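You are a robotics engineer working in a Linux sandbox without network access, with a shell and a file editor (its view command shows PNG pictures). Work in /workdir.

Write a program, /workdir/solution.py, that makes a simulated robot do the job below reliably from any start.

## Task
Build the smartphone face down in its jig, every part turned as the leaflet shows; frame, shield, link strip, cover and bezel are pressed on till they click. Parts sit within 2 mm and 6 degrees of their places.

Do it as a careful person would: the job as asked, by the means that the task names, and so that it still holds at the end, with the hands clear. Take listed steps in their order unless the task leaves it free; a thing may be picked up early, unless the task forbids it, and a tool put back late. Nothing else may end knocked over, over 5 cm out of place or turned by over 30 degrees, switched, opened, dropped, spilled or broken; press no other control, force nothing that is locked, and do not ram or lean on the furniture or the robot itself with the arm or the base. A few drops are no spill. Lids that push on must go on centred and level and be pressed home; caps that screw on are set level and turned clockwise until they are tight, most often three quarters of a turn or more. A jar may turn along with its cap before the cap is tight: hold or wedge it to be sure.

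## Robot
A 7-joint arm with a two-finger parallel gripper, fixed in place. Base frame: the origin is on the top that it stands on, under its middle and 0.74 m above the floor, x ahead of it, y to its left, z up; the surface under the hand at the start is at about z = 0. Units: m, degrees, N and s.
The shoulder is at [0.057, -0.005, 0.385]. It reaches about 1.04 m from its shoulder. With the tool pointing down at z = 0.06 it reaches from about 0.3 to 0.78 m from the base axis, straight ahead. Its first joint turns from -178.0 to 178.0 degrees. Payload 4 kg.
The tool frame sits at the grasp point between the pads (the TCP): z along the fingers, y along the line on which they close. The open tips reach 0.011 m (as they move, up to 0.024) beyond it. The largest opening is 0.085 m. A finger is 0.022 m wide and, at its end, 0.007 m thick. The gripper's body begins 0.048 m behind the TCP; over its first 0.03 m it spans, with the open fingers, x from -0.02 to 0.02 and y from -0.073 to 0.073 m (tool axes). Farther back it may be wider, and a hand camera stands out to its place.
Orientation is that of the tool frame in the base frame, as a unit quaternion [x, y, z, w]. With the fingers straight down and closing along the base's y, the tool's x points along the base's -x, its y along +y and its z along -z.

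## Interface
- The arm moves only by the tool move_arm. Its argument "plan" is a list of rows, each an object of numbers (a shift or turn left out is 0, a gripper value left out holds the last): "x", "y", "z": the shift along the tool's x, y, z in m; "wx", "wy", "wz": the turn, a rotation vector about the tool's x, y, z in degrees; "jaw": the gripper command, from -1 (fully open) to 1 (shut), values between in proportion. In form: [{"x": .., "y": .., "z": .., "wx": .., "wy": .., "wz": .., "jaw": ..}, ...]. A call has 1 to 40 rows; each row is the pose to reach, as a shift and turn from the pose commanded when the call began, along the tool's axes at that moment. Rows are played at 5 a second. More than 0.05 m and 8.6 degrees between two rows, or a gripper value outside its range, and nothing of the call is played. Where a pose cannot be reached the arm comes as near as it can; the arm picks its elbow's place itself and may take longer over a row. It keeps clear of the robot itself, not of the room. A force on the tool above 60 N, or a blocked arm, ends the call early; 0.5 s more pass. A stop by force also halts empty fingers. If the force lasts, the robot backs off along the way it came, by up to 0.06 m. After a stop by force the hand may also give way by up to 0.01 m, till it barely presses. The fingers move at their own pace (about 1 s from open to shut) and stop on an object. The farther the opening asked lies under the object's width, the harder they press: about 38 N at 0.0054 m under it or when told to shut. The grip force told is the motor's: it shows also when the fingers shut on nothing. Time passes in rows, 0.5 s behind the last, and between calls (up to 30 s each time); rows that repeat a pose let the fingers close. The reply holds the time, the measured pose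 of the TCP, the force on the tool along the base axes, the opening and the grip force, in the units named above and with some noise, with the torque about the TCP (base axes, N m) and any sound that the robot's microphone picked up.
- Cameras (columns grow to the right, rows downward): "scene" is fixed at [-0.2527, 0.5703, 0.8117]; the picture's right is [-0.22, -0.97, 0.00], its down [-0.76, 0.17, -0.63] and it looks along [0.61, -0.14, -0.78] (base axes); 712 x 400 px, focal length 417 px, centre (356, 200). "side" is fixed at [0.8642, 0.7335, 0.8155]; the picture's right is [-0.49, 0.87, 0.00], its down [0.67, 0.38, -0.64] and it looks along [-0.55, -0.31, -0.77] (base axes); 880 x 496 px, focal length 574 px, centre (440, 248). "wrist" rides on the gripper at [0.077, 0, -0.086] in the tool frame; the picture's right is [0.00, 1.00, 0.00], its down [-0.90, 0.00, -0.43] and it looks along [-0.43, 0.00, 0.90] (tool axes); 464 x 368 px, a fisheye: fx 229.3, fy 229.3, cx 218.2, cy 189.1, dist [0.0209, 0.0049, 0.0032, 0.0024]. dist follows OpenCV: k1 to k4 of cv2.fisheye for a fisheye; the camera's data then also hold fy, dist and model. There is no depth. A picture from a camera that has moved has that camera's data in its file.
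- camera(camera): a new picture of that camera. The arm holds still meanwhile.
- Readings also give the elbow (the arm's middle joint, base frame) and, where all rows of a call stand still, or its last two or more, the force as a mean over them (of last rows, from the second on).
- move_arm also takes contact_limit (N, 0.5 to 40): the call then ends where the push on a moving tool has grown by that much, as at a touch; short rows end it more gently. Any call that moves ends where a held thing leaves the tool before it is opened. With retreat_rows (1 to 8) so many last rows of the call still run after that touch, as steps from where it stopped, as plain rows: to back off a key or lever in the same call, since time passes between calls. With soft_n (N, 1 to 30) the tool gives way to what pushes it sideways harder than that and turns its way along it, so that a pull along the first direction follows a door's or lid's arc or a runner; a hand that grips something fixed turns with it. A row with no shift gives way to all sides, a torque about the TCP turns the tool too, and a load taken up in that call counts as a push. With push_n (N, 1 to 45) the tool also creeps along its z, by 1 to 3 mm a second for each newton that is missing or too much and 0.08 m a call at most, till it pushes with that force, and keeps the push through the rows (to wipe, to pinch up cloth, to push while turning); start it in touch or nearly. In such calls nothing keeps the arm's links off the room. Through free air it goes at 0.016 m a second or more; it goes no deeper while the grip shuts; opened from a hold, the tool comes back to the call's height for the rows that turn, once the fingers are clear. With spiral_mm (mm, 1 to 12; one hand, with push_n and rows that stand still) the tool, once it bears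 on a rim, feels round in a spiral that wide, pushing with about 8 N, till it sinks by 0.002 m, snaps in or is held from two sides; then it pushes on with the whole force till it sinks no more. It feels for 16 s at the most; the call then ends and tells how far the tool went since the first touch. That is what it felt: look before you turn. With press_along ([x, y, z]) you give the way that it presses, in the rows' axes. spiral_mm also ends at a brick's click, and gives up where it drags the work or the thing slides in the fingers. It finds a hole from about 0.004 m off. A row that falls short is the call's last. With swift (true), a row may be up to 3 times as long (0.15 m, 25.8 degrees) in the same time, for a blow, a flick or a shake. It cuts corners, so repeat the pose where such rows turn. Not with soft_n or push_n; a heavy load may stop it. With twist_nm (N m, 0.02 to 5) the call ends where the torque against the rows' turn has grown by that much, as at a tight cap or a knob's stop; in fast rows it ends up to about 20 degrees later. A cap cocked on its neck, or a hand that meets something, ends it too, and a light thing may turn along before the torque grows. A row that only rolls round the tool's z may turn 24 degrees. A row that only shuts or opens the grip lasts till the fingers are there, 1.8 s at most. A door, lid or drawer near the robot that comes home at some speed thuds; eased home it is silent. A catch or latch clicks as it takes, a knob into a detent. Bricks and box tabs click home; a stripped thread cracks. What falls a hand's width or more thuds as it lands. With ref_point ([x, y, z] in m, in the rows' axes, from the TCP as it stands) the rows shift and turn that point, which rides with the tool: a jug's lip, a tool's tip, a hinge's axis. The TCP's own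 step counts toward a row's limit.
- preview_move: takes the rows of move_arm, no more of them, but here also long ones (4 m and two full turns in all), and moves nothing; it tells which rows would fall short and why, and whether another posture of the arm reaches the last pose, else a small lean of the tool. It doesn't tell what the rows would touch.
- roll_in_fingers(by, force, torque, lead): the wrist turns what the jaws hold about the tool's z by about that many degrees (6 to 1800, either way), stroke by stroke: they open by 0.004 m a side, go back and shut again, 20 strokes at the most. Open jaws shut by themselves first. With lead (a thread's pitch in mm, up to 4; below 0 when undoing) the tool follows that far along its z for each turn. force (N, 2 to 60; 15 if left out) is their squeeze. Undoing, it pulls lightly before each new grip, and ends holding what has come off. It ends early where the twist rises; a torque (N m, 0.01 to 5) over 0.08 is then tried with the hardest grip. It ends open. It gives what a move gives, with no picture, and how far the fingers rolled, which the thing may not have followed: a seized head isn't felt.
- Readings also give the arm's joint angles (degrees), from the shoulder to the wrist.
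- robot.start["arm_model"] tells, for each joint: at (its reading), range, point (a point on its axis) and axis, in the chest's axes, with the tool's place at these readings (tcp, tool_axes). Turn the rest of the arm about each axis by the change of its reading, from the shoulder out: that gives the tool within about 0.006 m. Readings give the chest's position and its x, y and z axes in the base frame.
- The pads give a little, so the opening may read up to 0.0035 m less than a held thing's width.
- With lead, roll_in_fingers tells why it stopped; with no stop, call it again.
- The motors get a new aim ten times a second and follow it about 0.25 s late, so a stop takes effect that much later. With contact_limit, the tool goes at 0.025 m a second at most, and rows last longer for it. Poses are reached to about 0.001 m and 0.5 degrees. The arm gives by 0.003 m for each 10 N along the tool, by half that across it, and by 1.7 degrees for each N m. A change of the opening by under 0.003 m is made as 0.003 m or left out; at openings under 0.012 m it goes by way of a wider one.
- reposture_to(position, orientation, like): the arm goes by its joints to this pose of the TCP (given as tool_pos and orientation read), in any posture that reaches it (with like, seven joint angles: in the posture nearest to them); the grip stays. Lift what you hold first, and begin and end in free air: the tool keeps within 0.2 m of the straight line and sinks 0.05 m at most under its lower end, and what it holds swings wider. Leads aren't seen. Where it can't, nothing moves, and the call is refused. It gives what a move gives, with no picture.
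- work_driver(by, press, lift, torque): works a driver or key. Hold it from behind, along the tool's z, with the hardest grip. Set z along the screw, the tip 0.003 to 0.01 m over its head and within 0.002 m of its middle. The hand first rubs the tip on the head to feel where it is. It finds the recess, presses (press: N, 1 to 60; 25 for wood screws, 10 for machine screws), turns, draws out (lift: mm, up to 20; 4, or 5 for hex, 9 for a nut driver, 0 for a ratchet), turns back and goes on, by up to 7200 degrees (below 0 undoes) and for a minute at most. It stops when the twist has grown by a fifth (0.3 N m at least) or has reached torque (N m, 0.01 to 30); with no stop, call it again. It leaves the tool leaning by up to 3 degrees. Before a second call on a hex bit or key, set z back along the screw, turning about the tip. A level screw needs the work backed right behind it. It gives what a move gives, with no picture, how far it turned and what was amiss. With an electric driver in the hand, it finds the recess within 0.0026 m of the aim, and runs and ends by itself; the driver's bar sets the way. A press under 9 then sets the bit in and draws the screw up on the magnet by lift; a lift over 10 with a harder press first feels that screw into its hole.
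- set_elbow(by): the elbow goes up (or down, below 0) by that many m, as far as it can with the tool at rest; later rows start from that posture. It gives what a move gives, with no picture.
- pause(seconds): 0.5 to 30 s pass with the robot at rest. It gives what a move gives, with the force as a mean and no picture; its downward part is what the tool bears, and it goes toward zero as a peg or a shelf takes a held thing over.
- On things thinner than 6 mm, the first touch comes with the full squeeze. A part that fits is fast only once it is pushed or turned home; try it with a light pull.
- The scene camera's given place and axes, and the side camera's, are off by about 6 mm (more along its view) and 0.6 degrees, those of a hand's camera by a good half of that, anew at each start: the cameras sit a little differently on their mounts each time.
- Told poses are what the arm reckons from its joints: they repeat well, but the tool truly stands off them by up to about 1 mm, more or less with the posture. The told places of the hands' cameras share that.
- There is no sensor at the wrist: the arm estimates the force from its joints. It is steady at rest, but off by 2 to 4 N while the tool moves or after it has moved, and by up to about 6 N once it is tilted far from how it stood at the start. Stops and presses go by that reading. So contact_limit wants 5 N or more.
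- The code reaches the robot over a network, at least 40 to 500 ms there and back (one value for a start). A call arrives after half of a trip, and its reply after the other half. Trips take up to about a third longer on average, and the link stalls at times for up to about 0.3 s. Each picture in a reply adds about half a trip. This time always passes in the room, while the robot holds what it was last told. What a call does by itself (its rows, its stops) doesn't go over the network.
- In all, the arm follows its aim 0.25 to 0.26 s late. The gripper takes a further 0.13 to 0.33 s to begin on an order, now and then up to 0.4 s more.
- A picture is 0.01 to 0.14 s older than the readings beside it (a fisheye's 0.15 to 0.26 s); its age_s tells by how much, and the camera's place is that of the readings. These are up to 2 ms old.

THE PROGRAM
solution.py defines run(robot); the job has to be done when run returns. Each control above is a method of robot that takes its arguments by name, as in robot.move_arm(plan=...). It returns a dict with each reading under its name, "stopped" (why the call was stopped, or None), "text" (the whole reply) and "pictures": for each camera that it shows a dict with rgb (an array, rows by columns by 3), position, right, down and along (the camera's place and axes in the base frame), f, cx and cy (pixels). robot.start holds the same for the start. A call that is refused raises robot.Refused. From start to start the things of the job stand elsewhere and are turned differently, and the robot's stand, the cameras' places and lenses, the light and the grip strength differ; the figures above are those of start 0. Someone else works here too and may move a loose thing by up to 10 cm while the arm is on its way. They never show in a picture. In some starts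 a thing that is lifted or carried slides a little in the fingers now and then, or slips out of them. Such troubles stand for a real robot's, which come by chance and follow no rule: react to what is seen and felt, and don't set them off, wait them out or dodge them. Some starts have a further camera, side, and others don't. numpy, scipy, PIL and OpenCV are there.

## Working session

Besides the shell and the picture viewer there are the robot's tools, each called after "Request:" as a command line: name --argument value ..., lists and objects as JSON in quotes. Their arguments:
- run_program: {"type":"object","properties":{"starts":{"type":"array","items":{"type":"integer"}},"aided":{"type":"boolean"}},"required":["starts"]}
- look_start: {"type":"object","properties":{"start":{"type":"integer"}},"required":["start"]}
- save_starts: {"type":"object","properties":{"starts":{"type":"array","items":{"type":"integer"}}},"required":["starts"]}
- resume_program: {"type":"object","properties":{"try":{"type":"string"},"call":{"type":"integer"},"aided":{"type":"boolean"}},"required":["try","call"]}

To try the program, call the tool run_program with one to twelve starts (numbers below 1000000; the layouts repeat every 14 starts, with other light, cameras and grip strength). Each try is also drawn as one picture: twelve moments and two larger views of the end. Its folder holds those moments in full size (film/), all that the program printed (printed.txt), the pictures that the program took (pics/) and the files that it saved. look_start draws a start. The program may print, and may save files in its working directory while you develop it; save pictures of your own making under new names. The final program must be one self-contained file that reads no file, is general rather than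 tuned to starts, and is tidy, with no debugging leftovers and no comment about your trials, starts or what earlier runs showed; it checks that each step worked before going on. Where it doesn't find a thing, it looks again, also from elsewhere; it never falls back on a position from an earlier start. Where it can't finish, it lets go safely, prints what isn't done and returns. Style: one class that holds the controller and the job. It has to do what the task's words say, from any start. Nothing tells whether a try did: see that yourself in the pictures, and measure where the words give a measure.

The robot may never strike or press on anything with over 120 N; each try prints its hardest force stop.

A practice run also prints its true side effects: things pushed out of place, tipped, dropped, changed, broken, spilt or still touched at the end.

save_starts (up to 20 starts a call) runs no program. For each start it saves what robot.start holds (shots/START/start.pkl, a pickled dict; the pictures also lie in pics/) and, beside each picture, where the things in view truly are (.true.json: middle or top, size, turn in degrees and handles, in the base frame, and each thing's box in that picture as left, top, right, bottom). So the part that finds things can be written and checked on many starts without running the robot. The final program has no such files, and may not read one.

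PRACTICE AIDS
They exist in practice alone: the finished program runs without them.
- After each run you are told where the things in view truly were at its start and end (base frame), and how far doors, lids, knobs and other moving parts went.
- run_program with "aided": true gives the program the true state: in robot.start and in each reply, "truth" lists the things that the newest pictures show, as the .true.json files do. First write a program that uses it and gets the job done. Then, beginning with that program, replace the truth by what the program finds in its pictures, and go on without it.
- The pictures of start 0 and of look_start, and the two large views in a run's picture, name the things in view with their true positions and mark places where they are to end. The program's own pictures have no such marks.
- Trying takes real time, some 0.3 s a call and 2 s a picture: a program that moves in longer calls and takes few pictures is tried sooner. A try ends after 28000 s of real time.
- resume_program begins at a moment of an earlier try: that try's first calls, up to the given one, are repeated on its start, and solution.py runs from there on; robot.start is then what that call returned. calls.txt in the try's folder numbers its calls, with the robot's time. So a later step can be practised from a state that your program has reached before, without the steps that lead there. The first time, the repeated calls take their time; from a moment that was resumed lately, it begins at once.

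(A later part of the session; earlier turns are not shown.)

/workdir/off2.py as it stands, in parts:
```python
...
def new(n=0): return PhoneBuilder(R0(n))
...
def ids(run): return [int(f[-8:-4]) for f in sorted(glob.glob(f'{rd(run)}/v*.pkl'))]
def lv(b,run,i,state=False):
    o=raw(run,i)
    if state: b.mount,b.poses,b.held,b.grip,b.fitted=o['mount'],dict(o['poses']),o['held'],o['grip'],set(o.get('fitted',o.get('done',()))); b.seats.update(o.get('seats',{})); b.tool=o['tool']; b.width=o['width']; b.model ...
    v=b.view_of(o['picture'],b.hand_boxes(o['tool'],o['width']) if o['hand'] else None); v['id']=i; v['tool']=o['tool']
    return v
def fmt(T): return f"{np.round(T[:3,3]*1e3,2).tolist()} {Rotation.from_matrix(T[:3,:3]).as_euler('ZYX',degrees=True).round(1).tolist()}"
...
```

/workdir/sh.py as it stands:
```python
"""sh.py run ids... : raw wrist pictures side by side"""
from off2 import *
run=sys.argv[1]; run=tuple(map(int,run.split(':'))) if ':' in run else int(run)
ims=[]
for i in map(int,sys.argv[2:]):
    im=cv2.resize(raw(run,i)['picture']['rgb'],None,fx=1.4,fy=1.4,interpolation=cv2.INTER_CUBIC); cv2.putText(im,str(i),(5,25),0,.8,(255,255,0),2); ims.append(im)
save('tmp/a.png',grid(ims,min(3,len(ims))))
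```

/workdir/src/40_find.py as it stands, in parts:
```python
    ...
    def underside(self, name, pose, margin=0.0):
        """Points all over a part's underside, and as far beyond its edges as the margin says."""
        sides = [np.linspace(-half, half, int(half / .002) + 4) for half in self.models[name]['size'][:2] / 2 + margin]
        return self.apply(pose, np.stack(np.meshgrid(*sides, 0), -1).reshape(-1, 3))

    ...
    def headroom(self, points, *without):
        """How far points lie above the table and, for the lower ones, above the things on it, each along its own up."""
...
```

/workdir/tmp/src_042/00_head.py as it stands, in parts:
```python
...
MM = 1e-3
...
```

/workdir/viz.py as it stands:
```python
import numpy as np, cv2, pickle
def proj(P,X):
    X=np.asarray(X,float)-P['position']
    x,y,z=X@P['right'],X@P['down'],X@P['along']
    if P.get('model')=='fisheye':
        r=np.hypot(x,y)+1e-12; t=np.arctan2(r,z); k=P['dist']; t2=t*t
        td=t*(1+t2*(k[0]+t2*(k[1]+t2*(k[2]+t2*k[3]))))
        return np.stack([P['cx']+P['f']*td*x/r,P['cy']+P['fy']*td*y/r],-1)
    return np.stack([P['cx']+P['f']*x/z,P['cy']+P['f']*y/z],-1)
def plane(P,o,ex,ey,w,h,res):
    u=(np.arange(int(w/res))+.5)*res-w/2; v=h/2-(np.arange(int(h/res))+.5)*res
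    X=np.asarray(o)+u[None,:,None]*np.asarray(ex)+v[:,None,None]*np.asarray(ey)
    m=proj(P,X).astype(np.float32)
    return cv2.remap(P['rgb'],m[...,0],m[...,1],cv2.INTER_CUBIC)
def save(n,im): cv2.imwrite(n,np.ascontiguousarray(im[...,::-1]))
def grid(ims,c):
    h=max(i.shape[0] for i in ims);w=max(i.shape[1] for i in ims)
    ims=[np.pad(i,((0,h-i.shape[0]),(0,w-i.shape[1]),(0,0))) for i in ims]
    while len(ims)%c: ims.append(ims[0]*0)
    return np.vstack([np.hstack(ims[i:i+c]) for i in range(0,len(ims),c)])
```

View /workdir/tmp/a.png

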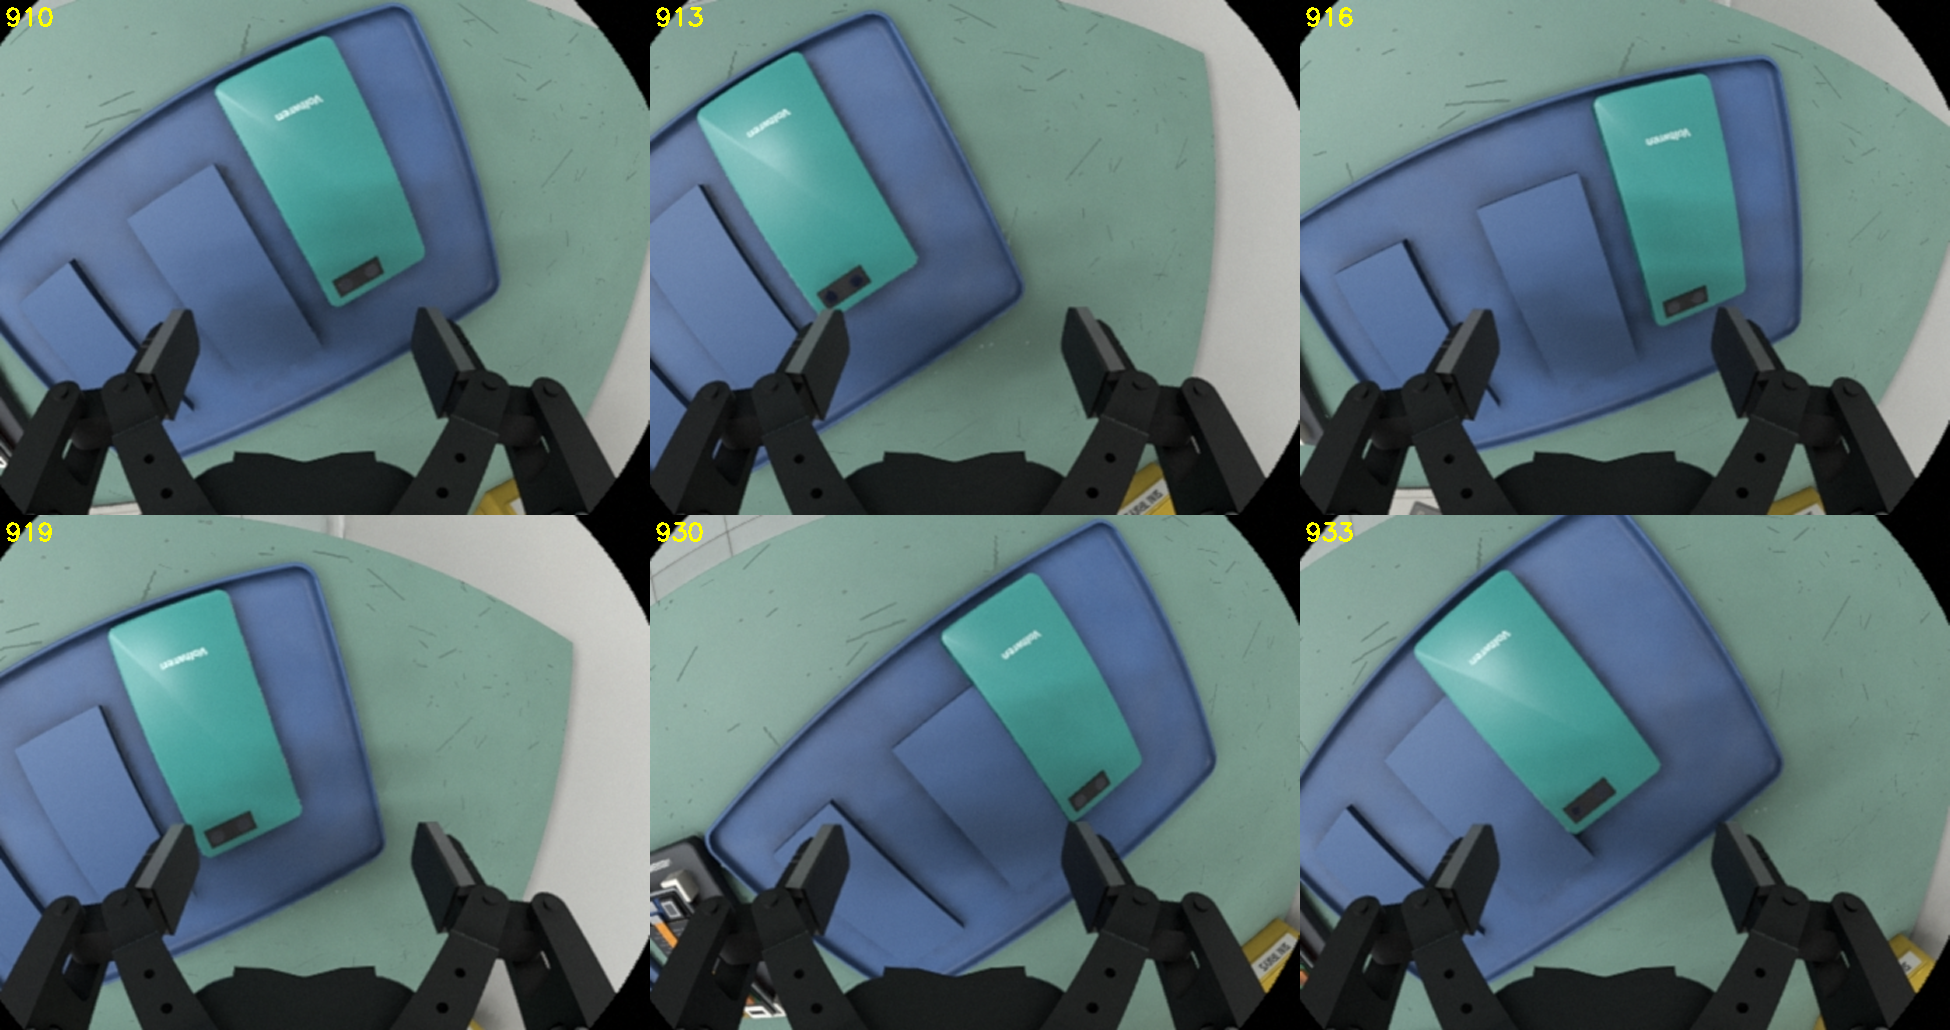

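```bash
cd /workdir && for d in runs/042_start{114,128,129,130,137} runs/037_start117 runs/035_start{89,103}; do [ -d $d ] || continue; echo $d; sed -n '/===== cover/,/===== bezel/p' $d/log.txt | grep -E 'RATING|carry|SLIDE|PUSH|PLAN' | cut -c1-200 | head -14; done; ls runs | tr '\n' ' '
```

```text
runs/042_start114
[858 t1151.7] RATING cover 0.94 [854.65, -340.78, 2.83] [149.8, 0.0, 0.0] 
[858 t1151.7] carry cover None hardness 84.0 shove 53.4
[858 t1151.7] PUSH cover [854.59, -340.49, 3.76] [149.8, -0.0, -0.0] -> [864.07, -347.11, 3.76] [140.3, -0.0, 0.0] [855.97, -272.91, 38.56] [61.4, -5.6, -31.6]
[875 t1189.5] RATING cover 0.99 [863.18, -347.63, 2.62] [141.4, -0.0, -0.0] 
[875 t1189.5] carry cover None hardness 80.8 shove 11.1
[875 t1189.5] PUSH cover [862.7, -347.49, 3.75] [141.4, -0.0, 0.0] -> [840.58, -329.7, 3.76] [138.4, -0.0, 0.0] [866.82, -405.65, 39.45] [54.0, -7.4, -39.4]
[892 t1221.8] RATING cover 0.86 [838.81, -329.9, 2.6] [139.6, -0.0, -0.0] 
[892 t1221.8] carry cover None hardness 70.1 shove 18.5
[892 t1221.8] PUSH cover [838.73, -329.9, 3.75] [139.6, -0.0, 0.0] -> [850.75, -343.15, 3.75] [124.8, -0.0, 0.0] [850.62, -266.27, 39.04] [52.6, -11.1, -30.2]
[908 t1254.4] RATING cover 0.93 [849.4, -344.46, 2.75] [125.6, -0.0, 0.0] 
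[908 t1254.4] carry cover None hardness 57.5 shove 9.6
[909 t1260.1] SLIDE cover [-9.  -6.6  0. ] 0 [845.54, -341.25, 37.55] [140.7, 40.0, 0.0]
[923 t1283.1] RATING cover 0.9 [843.54, -348.77, 2.96] [125.8, -0.0, 0.0] 
[923 t1283.1] carry cover None hardness 57.3 shove 11.2
runs/042_start128
[819 t1275.1] RATING cover 0.94 [853.71, -337.82, 2.58] [148.7, 0.0, 0.0] 
[819 t1275.1] carry cover None hardness 82.7 shove 19.3
[819 t1275.1] PUSH cover [853.63, -337.46, 3.95] [148.8, -0.0, -0.0] -> [862.99, -344.25, 3.95] [139.2, -0.0, -0.0] [856.07, -270.23, 38.84] [60.6, -6.2, -31.4]
[836 t1315.8] RATING cover 0.93 [861.71, -344.81, 2.92] [140.4, -0.0, 0.0] 
[836 t1315.8] carry cover None hardness 79.1 shove 10.4
[836 t1315.8] PUSH cover [861.68, -344.64, 3.95] [140.4, -0.0, 0.0] -> [839.86, -326.48, 3.95] [137.5, -0.0, 0.0] [864.6, -403.18, 39.72] [53.3, -8.1, -39.3]
[853 t1351.0] RATING cover 0.86 [840.76, -328.14, 2.59] [137.3, -0.0, -0.0] 
[853 t1351.0] carry cover None hardness 67.9 shove 9.5
[853 t1351.0] PUSH cover [840.71, -328.06, 3.95] [137.4, -0.0, 0.0] -> [852.21, -341.77, 3.95] [122.6, -0.0, 0.0] [854.79, -265.56, 39.29] [50.7, -12.3, -29.8]
[869 t1385.9] RATING cover 0.92 [850.04, -342.99, 2.96] [123.6, -0.0, 0.0] 
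[869 t1385.9] carry cover None hardness 54.4 shove 8.8
[869 t1385.9] PUSH cover [850.02, -342.95, 3.95] [123.6, -0.0, 0.0] -> [844.96, -335.32, 3.95] [122.7, -0.0, 0.0] [835.84, -405.8, 39.33] [37.4, -14.9, -28.7]
[885 t1419.5] RATING cover 0.87 [844.37, -334.59, 2.93] [122.0, -0.0, 0.0] 
[885 t1419.5] carry cover None hardness 49.2 shove 7.4
runs/042_start129
[766 t1044.3] RATING cover 0.92 [775.88, -336.62, 3.34] [148.3, 0.0, 0.0] 
[766 t1044.3] carry cover None hardness 62.4 shove 6.2
[766 t1044.3] PUSH cover [775.81, -336.45, 4.16] [148.4, 0.0, -0.0] -> [751.68, -321.51, 4.16] [145.5, 0.0, -0.0] [795.23, -394.43, 37.0] [58.7, -1.1, -24.0]
[782 t1091.0] RATING cover 0.93 [751.33, -320.66, 3.39] [143.9, 0.0, 0.0] 
[782 t1091.0] carry cover 12.8 hardness 12.3 shove 4.8
[782 t1091.0] PUSH cover [751.23, -320.52, 4.16] [144.0, 0.0, -0.0] -> [764.23, -332.82, 4.16] [129.2, 0.0, -0.0] [762.71, -255.94, 38.17] [55.3, -6.2, -23.2]
[797 t1133.0] RATING cover 0.92 [762.2, -335.16, 3.59] [129.9, 0.0, 0.0] 
[797 t1133.0] carry cover 4.1 hardness 0 shove None
[797 t1133.0] PLAN cover [762.22, -334.97, 4.16] [130.0, 0.0, -0.0] hold [1.01, 7.94, 23.57] [91.1, 20.0, 3.2] cost 4.1063 width 0.0600 bite 0.0031
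[829 t1180.1] RATING cover 0.86 [492.57, -132.08, 26.03] [134.8, 0.0, -0.0] 
[843 t1203.4] RATING cover 0.91 [492.18, -131.71, 24.86] [134.9, 0.0, -0.0] 
runs/042_start130
[757 t1009.5] RATING cover 0.93 [809.44, -418.79, 2.56] [134.0, 0.0, 0.0] 
[757 t1009.5] carry cover None hardness 74.6 shove 8.6
[757 t1009.5] PUSH cover [809.46, -418.33, 3.66] [134.2, 0.0, -0.0] -> [796.7, -405.18, 3.66] [132.3, 0.0, -0.0] [806.01, -476.9, 39.44] [47.2, -8.2, -39.3]
[774 t1056.0] RATING cover 0.89 [794.63, -404.2, 2.73] [132.2, -0.0, -0.0] 
[774 t1056.0] carry cover None hardness 66.4 shove 8.0
[774 t1056.0] PUSH cover [794.54, -404.2, 3.66] [132.2, -0.0, 0.0] -> [804.76, -418.89, 3.65] [117.4, -0.0, 0.0] [814.32, -343.03, 38.99] [45.4, -11.9, -29.9]
[790 t1092.6] RATING cover 0.89 [802.92, -420.27, 2.64] [118.0, -0.0, -0.0] 
[790 t1092.6] carry cover None hardness 52.9 shove 7.3
[790 t1092.6] PUSH cover [802.93, -420.26, 3.65] [118.0, -0.0, 0.0] -> [794.28, -404.12, 3.65] [120.0, -0.0, 0.0] [867.0, -433.53, 39.83] [34.7, -21.1, -34.8]
[807 t1129.4] RATING cover 0.86 [792.9, -403.86, 2.67] [119.0, -0.0, -0.0] 
[807 t1129.4] carry cover None hardness 48.7 shove 6.0
[807 t1129.4] PUSH cover [792.84, -403.89, 3.65] [119.0, -0.0, 0.0] -> [799.41, -420.53, 3.65] [104.1, 0.0, 0.0] [824.07, -351.91, 38.86] [33.3, -18.2, -26.8]
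[823 t1166.9] RATING cover 0.91 [797.36, -421.52, 2.84] [104.8, 0.0, 0.0] 
[823 t1166.9] carry cover 5.1 hardness 0 shove None
runs/042_start137
[821 t1049.4] RATING cover 0.91 [781.11, -229.85, 3.38] [147.8, 0.0, -0.0] 
[821 t1049.4] carry cover 3.5 hardness 0 shove None
[821 t1049.4] PLAN cover [781.1, -229.79, 3.96] [147.9, 0.0, -0.0] hold [0.9, 10.07, 22.45] [90.5, 10.0, 3.0] cost 3.5158 width 0.0600 bite 0.0031
[853 t1092.1] RATING cover 0.91 [491.07, -60.93, 26.14] [134.3, 0.0, -0.0] 
[867 t1115.0] RATING cover 0.86 [491.17, -60.74, 24.53] [134.7, 0.0, 0.0] 
runs/037_start117
[1158 t1659.3] RATING gold camera 0.5 [522.08, -165.71, 24.78] [134.5, -3.6, -5.6] 
[1172 t1676.6] RATING cover 0.84 [816.6, -289.21, 1.95] [155.6, 0.0, 0.0] 
[1172 t1676.6] carry cover None hardness 69.1 shove 58.8
[1173 t1681.4] SLIDE cover [8.7 7.  0. ] 0 [815.71, -288.99, 38.0] [-174.3, 30.0, 0.0]
[1187 t1704.5] RATING cover 0.84 [823.61, -283.97, 2.65] [155.5, 0.0, 0.0] 
[1187 t1704.5] carry cover None hardness 70.3 shove 19.4
[1188 t1709.5] SLIDE cover [-1.9 11.   0. ] 0 [822.69, -283.98, 37.99] [-174.4, 30.0, 0.0]
[1202 t1732.5] RATING cover 0.84 [822.12, -277.24, 1.79] [155.6, 0.0, 0.0] 
[1202 t1732.5] carry cover None hardness 69.1 shove 18.2
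[1202 t1732.5] PUSH cover [822.13, -276.99, 3.45] [155.7, -0.0, -0.0] -> [837.36, -286.4, 3.45] [140.9, -0.0, -0.0] [820.71, -210.01, 36.67] [66.4, -3.3, -23.8]
[1218 t1766.8] RATING cover 0.91 [836.31, -288.54, 2.27] [141.8, -0.0, -0.0] 
[1218 t1766.8] carry cover None hardness 64.8 shove 16.9
[1219 t1773.0] SLIDE cover [-1.9 11.   0. ] 0 [835.16, -288.63, 38.01] [7.0, -30.0, -0.0]
[1233 t1795.2] RATING cover 0.88 [834.28, -280.99, 2.9] [142.4, -0.0, 0.0] 
002_start13 003_start0 005_start0 006_start0 007_start0 008_start0 008_start10 008_start11 008_start13 008_start2 008_start5 008_start7 008_start9 009_start0 010_start0 011_start0 012_start7 013_start12 013_start26 014_start11 014_start12 014_start6 015_start11 015_start12 015_start6 015_start9 016_start6 017_start6 018_start6 019_start6 020_start6 021_start6 022_start12 022_start20 022_start23 022_start26 022_start6 022_start9 023_start20 023_start23 023_start6 023_start9 025_start34 025_start37 025_start48 025_start51 025_start62 025_start65 025_start76 025_start90 026_start9 027_start9 028_start9 033_start0 033_start12 033_start5 033_start6 033_start8 033_start9 034_start0 034_start12 034_start2 034_start4 034_start5 035_start104 035_start15 035_start16 035_start17 035_start18 035_start19 035_start21 035_start22 035_start24 035_start25 035_start27 035_start28 036_start15 036_start18 036_start22 036_start25 037_start112 037_start114 037_start116 037_start117 037_start118 037_start119 037_start120 037_start121 037_start122 037_start123 037_start124 037_start125 038_start118 039_start119 040_start118 041_start119 042_start114 042_start118 042_start126 042_start127 042_start128 042_start129 042_start130 042_start131 042_start133 042_start135 042_start136 042_start137 
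```

```bash
cd /workdir && sed -n '/===== display/,/===== motor/p' runs/042_start131/log.txt | grep -E 'RATING|carry|SLIDE|PUSH|PLAN|set down' | cut -c1-200 | head -40; cat off2.py; cat t8.py
```

```text
[59 t107.9] RATING display 0.76 [869.74, -304.29, 14.25] [-179.3, 0.0, -0.0] 
[59 t107.9] carry display None hardness 70.8 shove 8.0
[60 t114.9] SLIDE display [-9.1 55.   0. ] 0 [865.41, -301.85, 42.05] [150.7, 40.0, 0.0]
[74 t143.0] RATING display 0.81 [859.38, -248.5, 13.93] [-178.4, 0.0, -0.0] 
[74 t143.0] carry display None hardness 65.7 shove 5.8
[74 t143.0] PUSH display [859.38, -248.5, 13.93] [-178.4, 0.0, -0.0] -> [841.71, -251.31, 13.93] [-163.6, 0.0, -0.0] [901.57, -204.4, 45.52] [89.4, 7.9, -31.1]
[91 t176.3] RATING display 0.81 [842.43, -257.25, 13.99] [-157.9, -0.0, -0.0] 
[91 t176.3] carry display 3.7 hardness 0 shove None
[91 t176.3] PLAN display [842.43, -257.25, 13.99] [-157.9, -0.0, -0.0] hold [-0.0, -27.39, 19.33] [-90.0, 40.0, 0.0] cost 3.6607 width 0.0600 bite 0.0034
[122 t220.3] RATING display 0.66 [563.17, -131.55, 20.55] [135.1, -0.0, -0.0] 
[131 t234.4] RATING frame 0.73 [728.87, -205.41, 11.03] [-56.7, -0.0, -0.0] 
[131 t234.4] carry frame 3.1 hardness 0 shove None
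[131 t234.4] PLAN frame [728.89, -205.41, 11.37] [-56.7, -0.0, -0.0] hold [0.0, 15.13, 19.08] [90.0, -10.0, 0.0] cost 3.1150 width 0.0600 bite 0.0016
[163 t283.8] RATING frame 0.7 [563.55, -132.06, 23.95] [134.7, 0.0, -0.0] 
[177 t309.0] RATING frame 0.72 [562.73, -132.07, 22.86] [134.9, 0.0, -0.0] 
import pickle,glob,json,numpy as np,cv2,time,sys,os
os.chdir('/workdir')
exec(compile(''.join(open(f).read() for f in sorted(glob.glob('src/*.py'))),'src','exec'))
from viz import save,grid
from truth import truth
class R0:
    class Refused(Exception): pass
    def preview_move(s,plan): return dict(text='every row is in reach')
    def __init__(s,n=0): s.start=pickle.load(open(f'shots/{n}/start.pkl','rb'))
PhoneBuilder.log=lambda self,*a: print(*a)
def new(n=0): return PhoneBuilder(R0(n))
def ck(run,tag):
    b=new(); b.__dict__.update(pickle.load(open(sorted(glob.glob(f'{rd(run)}/ck_*{tag}*.pkl'))[0],'rb'))); return b
def rd(run): return sorted(glob.glob(f"runs/{run[0]:03d}_start{run[1]}" if isinstance(run,tuple) else f"runs/{int(run):03d}_*"))[0]
def raw(run,i): return pickle.load(open(f'{rd(run)}/v{i:04d}.pkl','rb'))
def ids(run): return [int(f[-8:-4]) for f in sorted(glob.glob(f'{rd(run)}/v*.pkl'))]
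def lv(b,run,i,state=False):
    o=raw(run,i)
    if state: b.mount,b.poses,b.held,b.grip,b.fitted=o['mount'],dict(o['poses']),o['held'],o['grip'],set(o.get('fitted',o.get('done',()))); b.seats.update(o.get('seats',{})); b.tool=o['tool']; b.width=o['width']; b.models={n:b.attitudes[n][o.get('att',{}).get(n,0)] for n in b.models}
    v=b.view_of(o['picture'],b.hand_boxes(o['tool'],o['width']) if o['hand'] else None); v['id']=i; v['tool']=o['tool']
    return v
def fmt(T): return f"{np.round(T[:3,3]*1e3,2).tolist()} {Rotation.from_matrix(T[:3,:3]).as_euler('ZYX',degrees=True).round(1).tolist()}"
def draw(b,name,T,v,scale=4,pad=14,bodies=()):
    pts,g,f,w,t=b.match_edges(name,T,v,2,bodies)
    allp=b.project(v,b.apply(T,b.models[name]['points']))[0]
    lo=np.maximum(allp.min(0)-pad,0).astype(int); hi=np.minimum(allp.max(0)+pad,v['rgb'].shape[1::-1]).astype(int)
    if (hi<=lo).any(): return np.zeros((10,10,3),np.uint8)
    if scale>20: scale=scale/(hi-lo).max()
    im=cv2.resize(v['rgb'][lo[1]:hi[1],lo[0]:hi[0]],None,fx=scale,fy=scale,interpolation=cv2.INTER_CUBIC)
    for u,ff,ww in zip(b.project(v,pts)[0],f,w):
        c=(0,255,0) if abs(ff)<.8 and ww>.1 else (255,0,255)
        cv2.circle(im,tuple(np.round(((u-lo+.5)*scale-.5)*16).astype(int)),14,c,-1,cv2.LINE_AA,4)
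    return im
"""greedy planning from true poses"""
from off2 import *
def scene(s):
    b=new(s); T=truth(s)
    def P(t,z=None,h=0): return b.pose((t['centre'][0],t['centre'][1],t['foot_top_z'][0] if z is None else z),(0,0,t['yaw']*DEG))
    b.poses['cover']=P(T['cover'],.004); b.poses['large tray']=b.poses['cover']@b.pose((.092,0,-.004))
    mb=P(T['main board'],.011); b.poses['small tray']=mb@b.pose((.005,-.062,-.011))
    b.poses['jig']=P(T['jig'],0) if 'jig' in T else {0:b.pose((.34,.355,0),(0,0,np.pi)),8:b.pose((.491,.011,0),(0,0,135*DEG))}[s]
    b.leaflet=b.poses['jig']@b.pose((0,.17,0))@b.pose(turn=(62*DEG,0,0))@b.pose((0,LEAFLET[1],0))
    for n in PARTS:
        if n in T and n!='cover':
            b.poses[n]=P(T[n]); 
            if n in('display','frame'): b.poses[n][2,3]=max(b.poses[n][2,3],T[n]['centre'][2]-.0025)
    for n in PARTS: b.poses.setdefault(n,b.stand_of(n) if n in STANDS else None)
    return b
def show(p): return p and f"hold {fmt(p['hold']@FACE_DOWN)} "+' '.join(f'{k} {p[k]:.4f}' for k in ('cost','width','bite'))
if __name__=='__main__':
  for s in map(int,sys.argv[1:]):
    b=scene(s); print('=== layout',s)
    class Done(Exception): pass
    b.log=lambda *a: print('     ',*a)
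    def slide(name,goal,*a): print('   slide',fmt(np.linalg.inv(b.poses[name])@goal)); b.shoved.append((name,goal)); b.place(name,goal)
    def push(name,goal,start,finish): print('   push',fmt(np.linalg.inv(b.poses[name])@goal),fmt(np.linalg.inv(b.poses[name])@start@FACE_DOWN)); b.shoved.append((name,goal)); b.place(name,goal)
    b.slide,b.push=slide,push
    def take(name,plan,views): print('   take',name,show(plan)); b.held=name
    def set_down(spot): print('   down',fmt(spot)); b.place(b.held,spot); b.held=None
    def set_in(name): b.held=None; raise Done
    b.take,b.set_down,b.set_in,b.locate=take,set_down,set_in,lambda n:[]
    for name,base,place in STEPS:
        b.seats[name]=base,place; b.fitted.discard(name)
        if name in ('display','frame','cover'):
            t=time.time(); print(' ',name)
            try:
                for k in range(10): b.bring(name,[])
            except Done: pass
            except Trouble as e: print('   ',e)
            print('    time',round(time.time()-t,1))
        b.place(name,b.seat_of(name)); b.fitted.add(name)
```

```bash
cd /workdir && cat > t21.py <<'E'
from off2 import *
run=(42,131)
for i in (910,930,990,1100,1300):
    i=min(j for j in ids(run) if j>=i)
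    b=new(); v=lv(b,run,i,True)
    c,t=b.poses['cover'],b.poses['large tray']
    h=b.headroom(b.underside('cover',c,-MM),'cover')
    print(i,fmt(t),fmt(np.linalg.inv(t)@c),h.min(),(h<-MM).sum(),len(h))
E
python3 t21.py; python3 sh.py 42:127 818 821 824 827 977 980
```

```text
910 [771.83, -266.99, 0.36] [155.9, -0.0, 0.0] [-85.93, -2.23, 6.78] [1.8, 7.7, -0.1] -0.0012024338024344897 35 630
930 [768.87, -266.15, 0.36] [155.9, -0.0, 0.0] [-24.86, -24.11, 4.0] [0.4, -0.0, 0.0] -0.007000170351940564 243 630
993 [768.87, -266.15, 0.36] [155.9, -0.0, 0.0] [-10.23, -62.58, 3.61] [0.7, 0.0, 0.0] -0.007393293919623644 226 630
1102 [768.87, -266.15, 0.36] [155.9, -0.0, 0.0] [11.34, -24.15, 3.55] [-1.0, 0.0, 0.0] -0.007463819269419277 351 630
1311 [768.87, -266.15, 0.36] [155.9, -0.0, 0.0] [13.35, -17.63, 3.57] [-3.5, 0.0, 0.0] -0.007442904977295855 352 630
```

View /workdir/tmp/a.png

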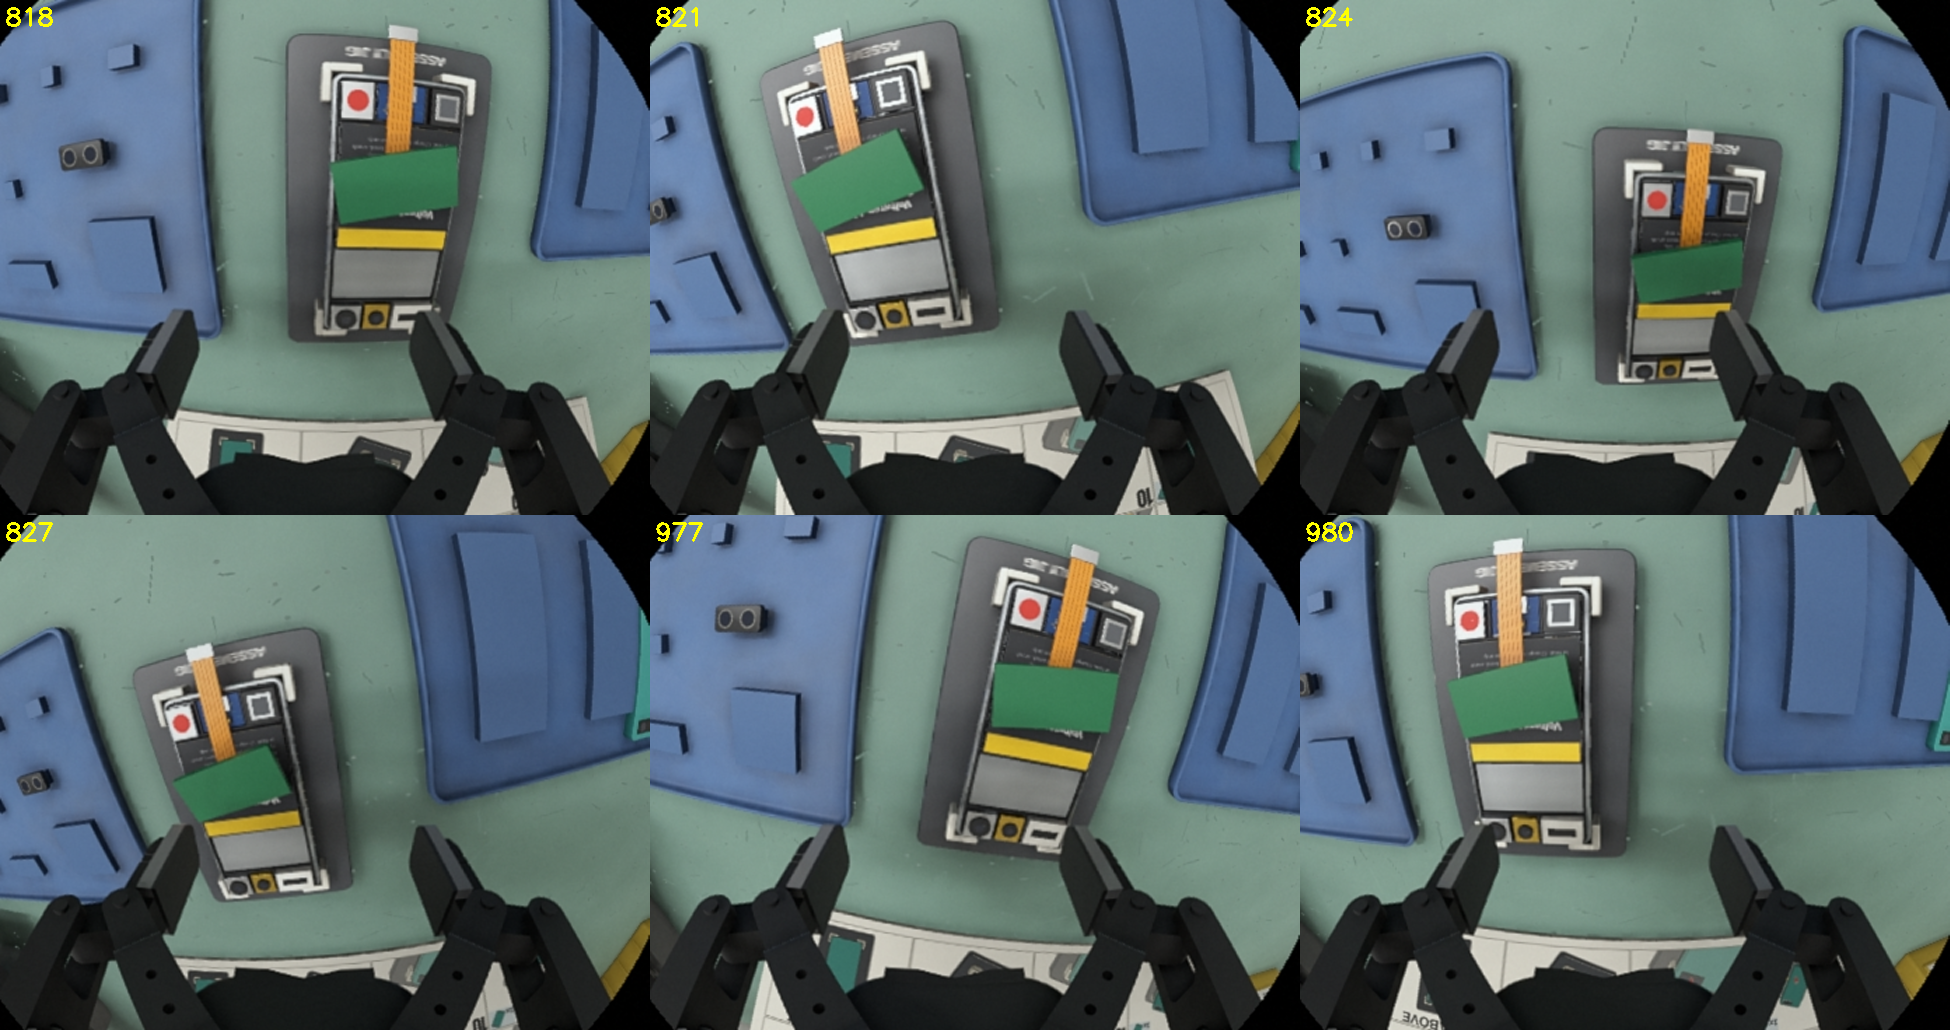

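```bash
cd /workdir && python3 sh.py 42:127 779 782 797 805 808 818; sed -n '/^77[0-9] /,/^820 /p' runs/042_start127/trace.txt | cut -c1-230 | grep -v pause | head -40
```

```text
770 982.8 move_arm 1 {} [454.7, 307.2, 67.3] [90.3, 0.0, -0.2] w 0.0 21.5 F [-0.4, -1.1, -1.7] q [39.3, 52.1, 2.4, 95.8, -3.4, 32.1, -124.5] None []
771 991.2 move_arm 39 {'contact_limit': 30} [458.1, 309.8, 59.8] [90.5, -0.4, -0.6] w 0.0 17.9 F [-4.0, -2.2, 25.7] q [39.3, 53.1, 2.5, 95.5, -3.7, 30.8, -124.2] None ['heard: snap']
772 992.8 move_arm 5 {} [457.8, 310.0, 60.4] [90.4, -0.4, -0.7] w 0.0 18.2 F [0.0, 0.3, 12.3] q [39.5, 52.9, 2.6, 95.7, -3.8, 30.6, -124.2] None []
773 993.8 move_arm 2 {} [454.5, 306.5, 72.0] [90.4, 0.0, -0.2] w 0.0 22.5 F [1.1, 1.0, -2.0] q [38.7, 51.5, 1.6, 95.9, -2.1, 32.5, -125.6] None []
774 996.0 move_arm 1 {} [454.1, 306.9, 71.8] [90.4, 0.0, -0.2] w 0.0847 0.0 F [0.47, 0.23, -2.24] q [38.8, 51.5, 1.6, 95.9, -2.1, 32.4, -125.6] None []
776 997.8 move_arm 1 {} [454.1, 306.9, 71.8] [90.4, 0.0, -0.2] w 0.0847 0.1 F [0.02, -0.43, -2.52] q [38.8, 51.5, 1.6, 95.9, -2.1, 32.4, -125.6] None []
777 999.0 reposture_to 0 {} [478.2, 344.1, 76.7] [89.9, -0.0, -0.2] w 0.0847 0.0 F [0.9, -1.1, -2.6] q [40.7, 54.4, 2.4, 86.4, -3.0, 39.1, -127.1] None []
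780 1001.7 reposture_to 0 {} [394.2, 336.8, 77.2] [100.2, -0.1, -0.2] w 0.0847 0.1 F [2.0, -0.7, -2.2] q [45.6, 49.1, 0.8, 101.3, -1.2, 29.4, -123.9] None []
784 1011.3 reposture_to 0 {} [57.8, 312.1, 59.1] [-80.0, -0.1, -0.1] w 0.0847 0.1 F [0.9, 0.8, -2.7] q [89.4, 45.0, -0.9, 132.4, 12.5, 2.7, -2.5] None []
788 1014.0 reposture_to 0 {} [124.3, 312.8, 58.7] [-100.1, -0.2, 0.0] w 0.0847 0.0 F [-1.1, -1.1, -0.1] q [77.6, 45.1, -0.8, 130.9, 7.9, 4.3, -6.2] None []
793 1017.6 move_arm 1 {} [124.6, 312.7, 58.6] [-100.1, -0.1, 0.2] w 0.0184 0.0 F [-1.03, -1.64, -0.98] q [77.8, 45.1, -0.6, 130.9, 7.9, 4.2, -6.2] None []
794 1018.5 move_arm 2 {} [124.1, 312.2, 71.9] [-100.1, -0.1, 0.1] w 0.0184 0.0 F [0.6, 1.0, -3.8] q [77.5, 42.7, -1.1, 131.0, 7.8, 6.4, -6.1] None []
795 1019.9 reposture_to 0 {} [90.5, 353.8, 72.2] [-89.7, -0.2, 0.2] w 0.0184 0.0 F [0.1, -0.7, -2.0] q [84.8, 43.7, -0.3, 124.3, 1.8, 12.1, 3.6] None []
798 1022.2 move_arm 3 {} [90.9, 353.1, 40.6] [-89.8, -0.1, 0.1] w 0.0184 0.0 F [0.3, -1.6, -2.2] q [84.8, 48.8, -0.1, 124.2, 1.9, 7.2, 3.4] None []
799 1024.4 move_arm 8 {'contact_limit': 7} [90.9, 353.5, 32.4] [-89.8, -0.1, 0.1] w 0.0184 0.1 F [1.37, -0.82, -0.45] q [84.9, 50.1, -0.1, 124.0, 1.9, 6.0, 3.4] None []
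800 1025.8 move_arm 1 {} [91.0, 353.5, 32.4] [-89.8, -0.1, 0.1] w 0.0099 16.9 F [1.44, -0.84, -0.53] q [84.9, 50.1, -0.1, 124.0, 1.9, 6.0, 3.4] None []
801 1027.0 move_arm 3 {} [90.9, 353.6, 40.2] [-89.8, -0.1, 0.1] w 0.0099 16.8 F [-1.5, -1.4, -3.9] q [84.8, 48.9, -0.1, 124.1, 1.9, 7.1, 3.4] None []
802 1028.3 move_arm 4 {} [90.9, 353.0, 72.2] [-89.8, -0.1, 0.1] w 0.0099 16.4 F [-0.6, 0.3, -2.6] q [84.6, 43.6, -0.4, 124.6, 2.0, 11.9, 3.4] None []
803 1031.3 reposture_to 0 {} [436.8, 350.4, 72.0] [-89.8, -0.1, 0.1] w 0.0099 16.9 F [-0.9, -0.3, -3.3] q [42.5, 52.8, -0.6, 92.4, 1.0, 34.9, 46.6] None []
806 1033.9 move_arm 4 {} [438.1, 350.0, 63.9] [-89.8, -0.1, 0.1] w 0.0099 16.6 F [-1.14, 0.73, -1.84] q [42.4, 53.7, -0.5, 92.3, 1.1, 34.0, 46.6] None []
809 1036.4 move_arm 3 {} [437.7, 352.6, 62.5] [-89.8, -0.1, 0.1] w 0.0099 16.7 F [1.67, -1.14, -0.82] q [42.7, 54.0, -0.5, 91.9, 1.1, 34.1, 46.4] None []
810 1037.7 move_arm 4 {} [437.5, 352.5, 61.3] [-89.8, -0.5, -0.0] w 0.0099 16.6 F [-0.64, -1.56, -1.16] q [42.8, 54.3, -0.4, 91.4, 1.1, 34.7, 46.3] None []
811 1039.7 move_arm 7 {'contact_limit': 6} [437.6, 352.6, 59.2] [-89.8, -0.5, -0.0] w 0.0099 16.0 F [0.8, -1.15, -0.95] q [42.8, 54.5, -0.4, 91.4, 1.1, 34.5, 46.3] None []
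812 1040.9 move_arm 1 {} [437.6, 352.4, 58.4] [-89.8, -0.5, -0.0] w 0.0139 0.1 F [1.63, -0.42, -0.3] q [42.8, 54.6, -0.4, 91.4, 1.1, 34.4, 46.3] None []
813 1042.1 move_arm 3 {} [437.8, 352.4, 66.8] [-89.8, -0.4, -0.1] w 0.0139 0.1 F [-0.6, -0.6, -4.1] q [42.7, 53.6, -0.5, 91.5, 1.2, 35.2, 46.2] None []
814 1042.8 move_arm 1 {} [437.5, 352.3, 72.2] [-89.8, -0.4, -0.1] w 0.0139 0.0 F [0.0, -0.2, -3.0] q [42.7, 53.0, -0.6, 91.6, 1.2, 35.8, 46.2] None []
815 1044.8 move_arm 1 {} [437.5, 352.1, 71.8] [-89.8, -0.5, -0.0] w 0.0853 0.0 F [0.09, -0.2, -2.94] q [42.7, 53.1, -0.5, 91.5, 1.2, 35.8, 46.2] None []
816 1046.4 reposture_to 0 {} [399.4, 272.4, 77.6] [-89.8, -0.0, 0.3] w 0.0853 0.1 F [-0.1, -1.5, -2.1] q [38.5, 46.6, -0.3, 109.3, 1.0, 23.9, 50.5] None []
819 1048.9 reposture_to 0 {} [469.9, 266.4, 77.2] [-99.8, 0.1, -0.1] w 0.0853 0.1 F [-1.5, -0.1, -2.1] q [32.5, 50.3, -0.5, 98.0, 0.6, 31.8, 46.9] None []
```

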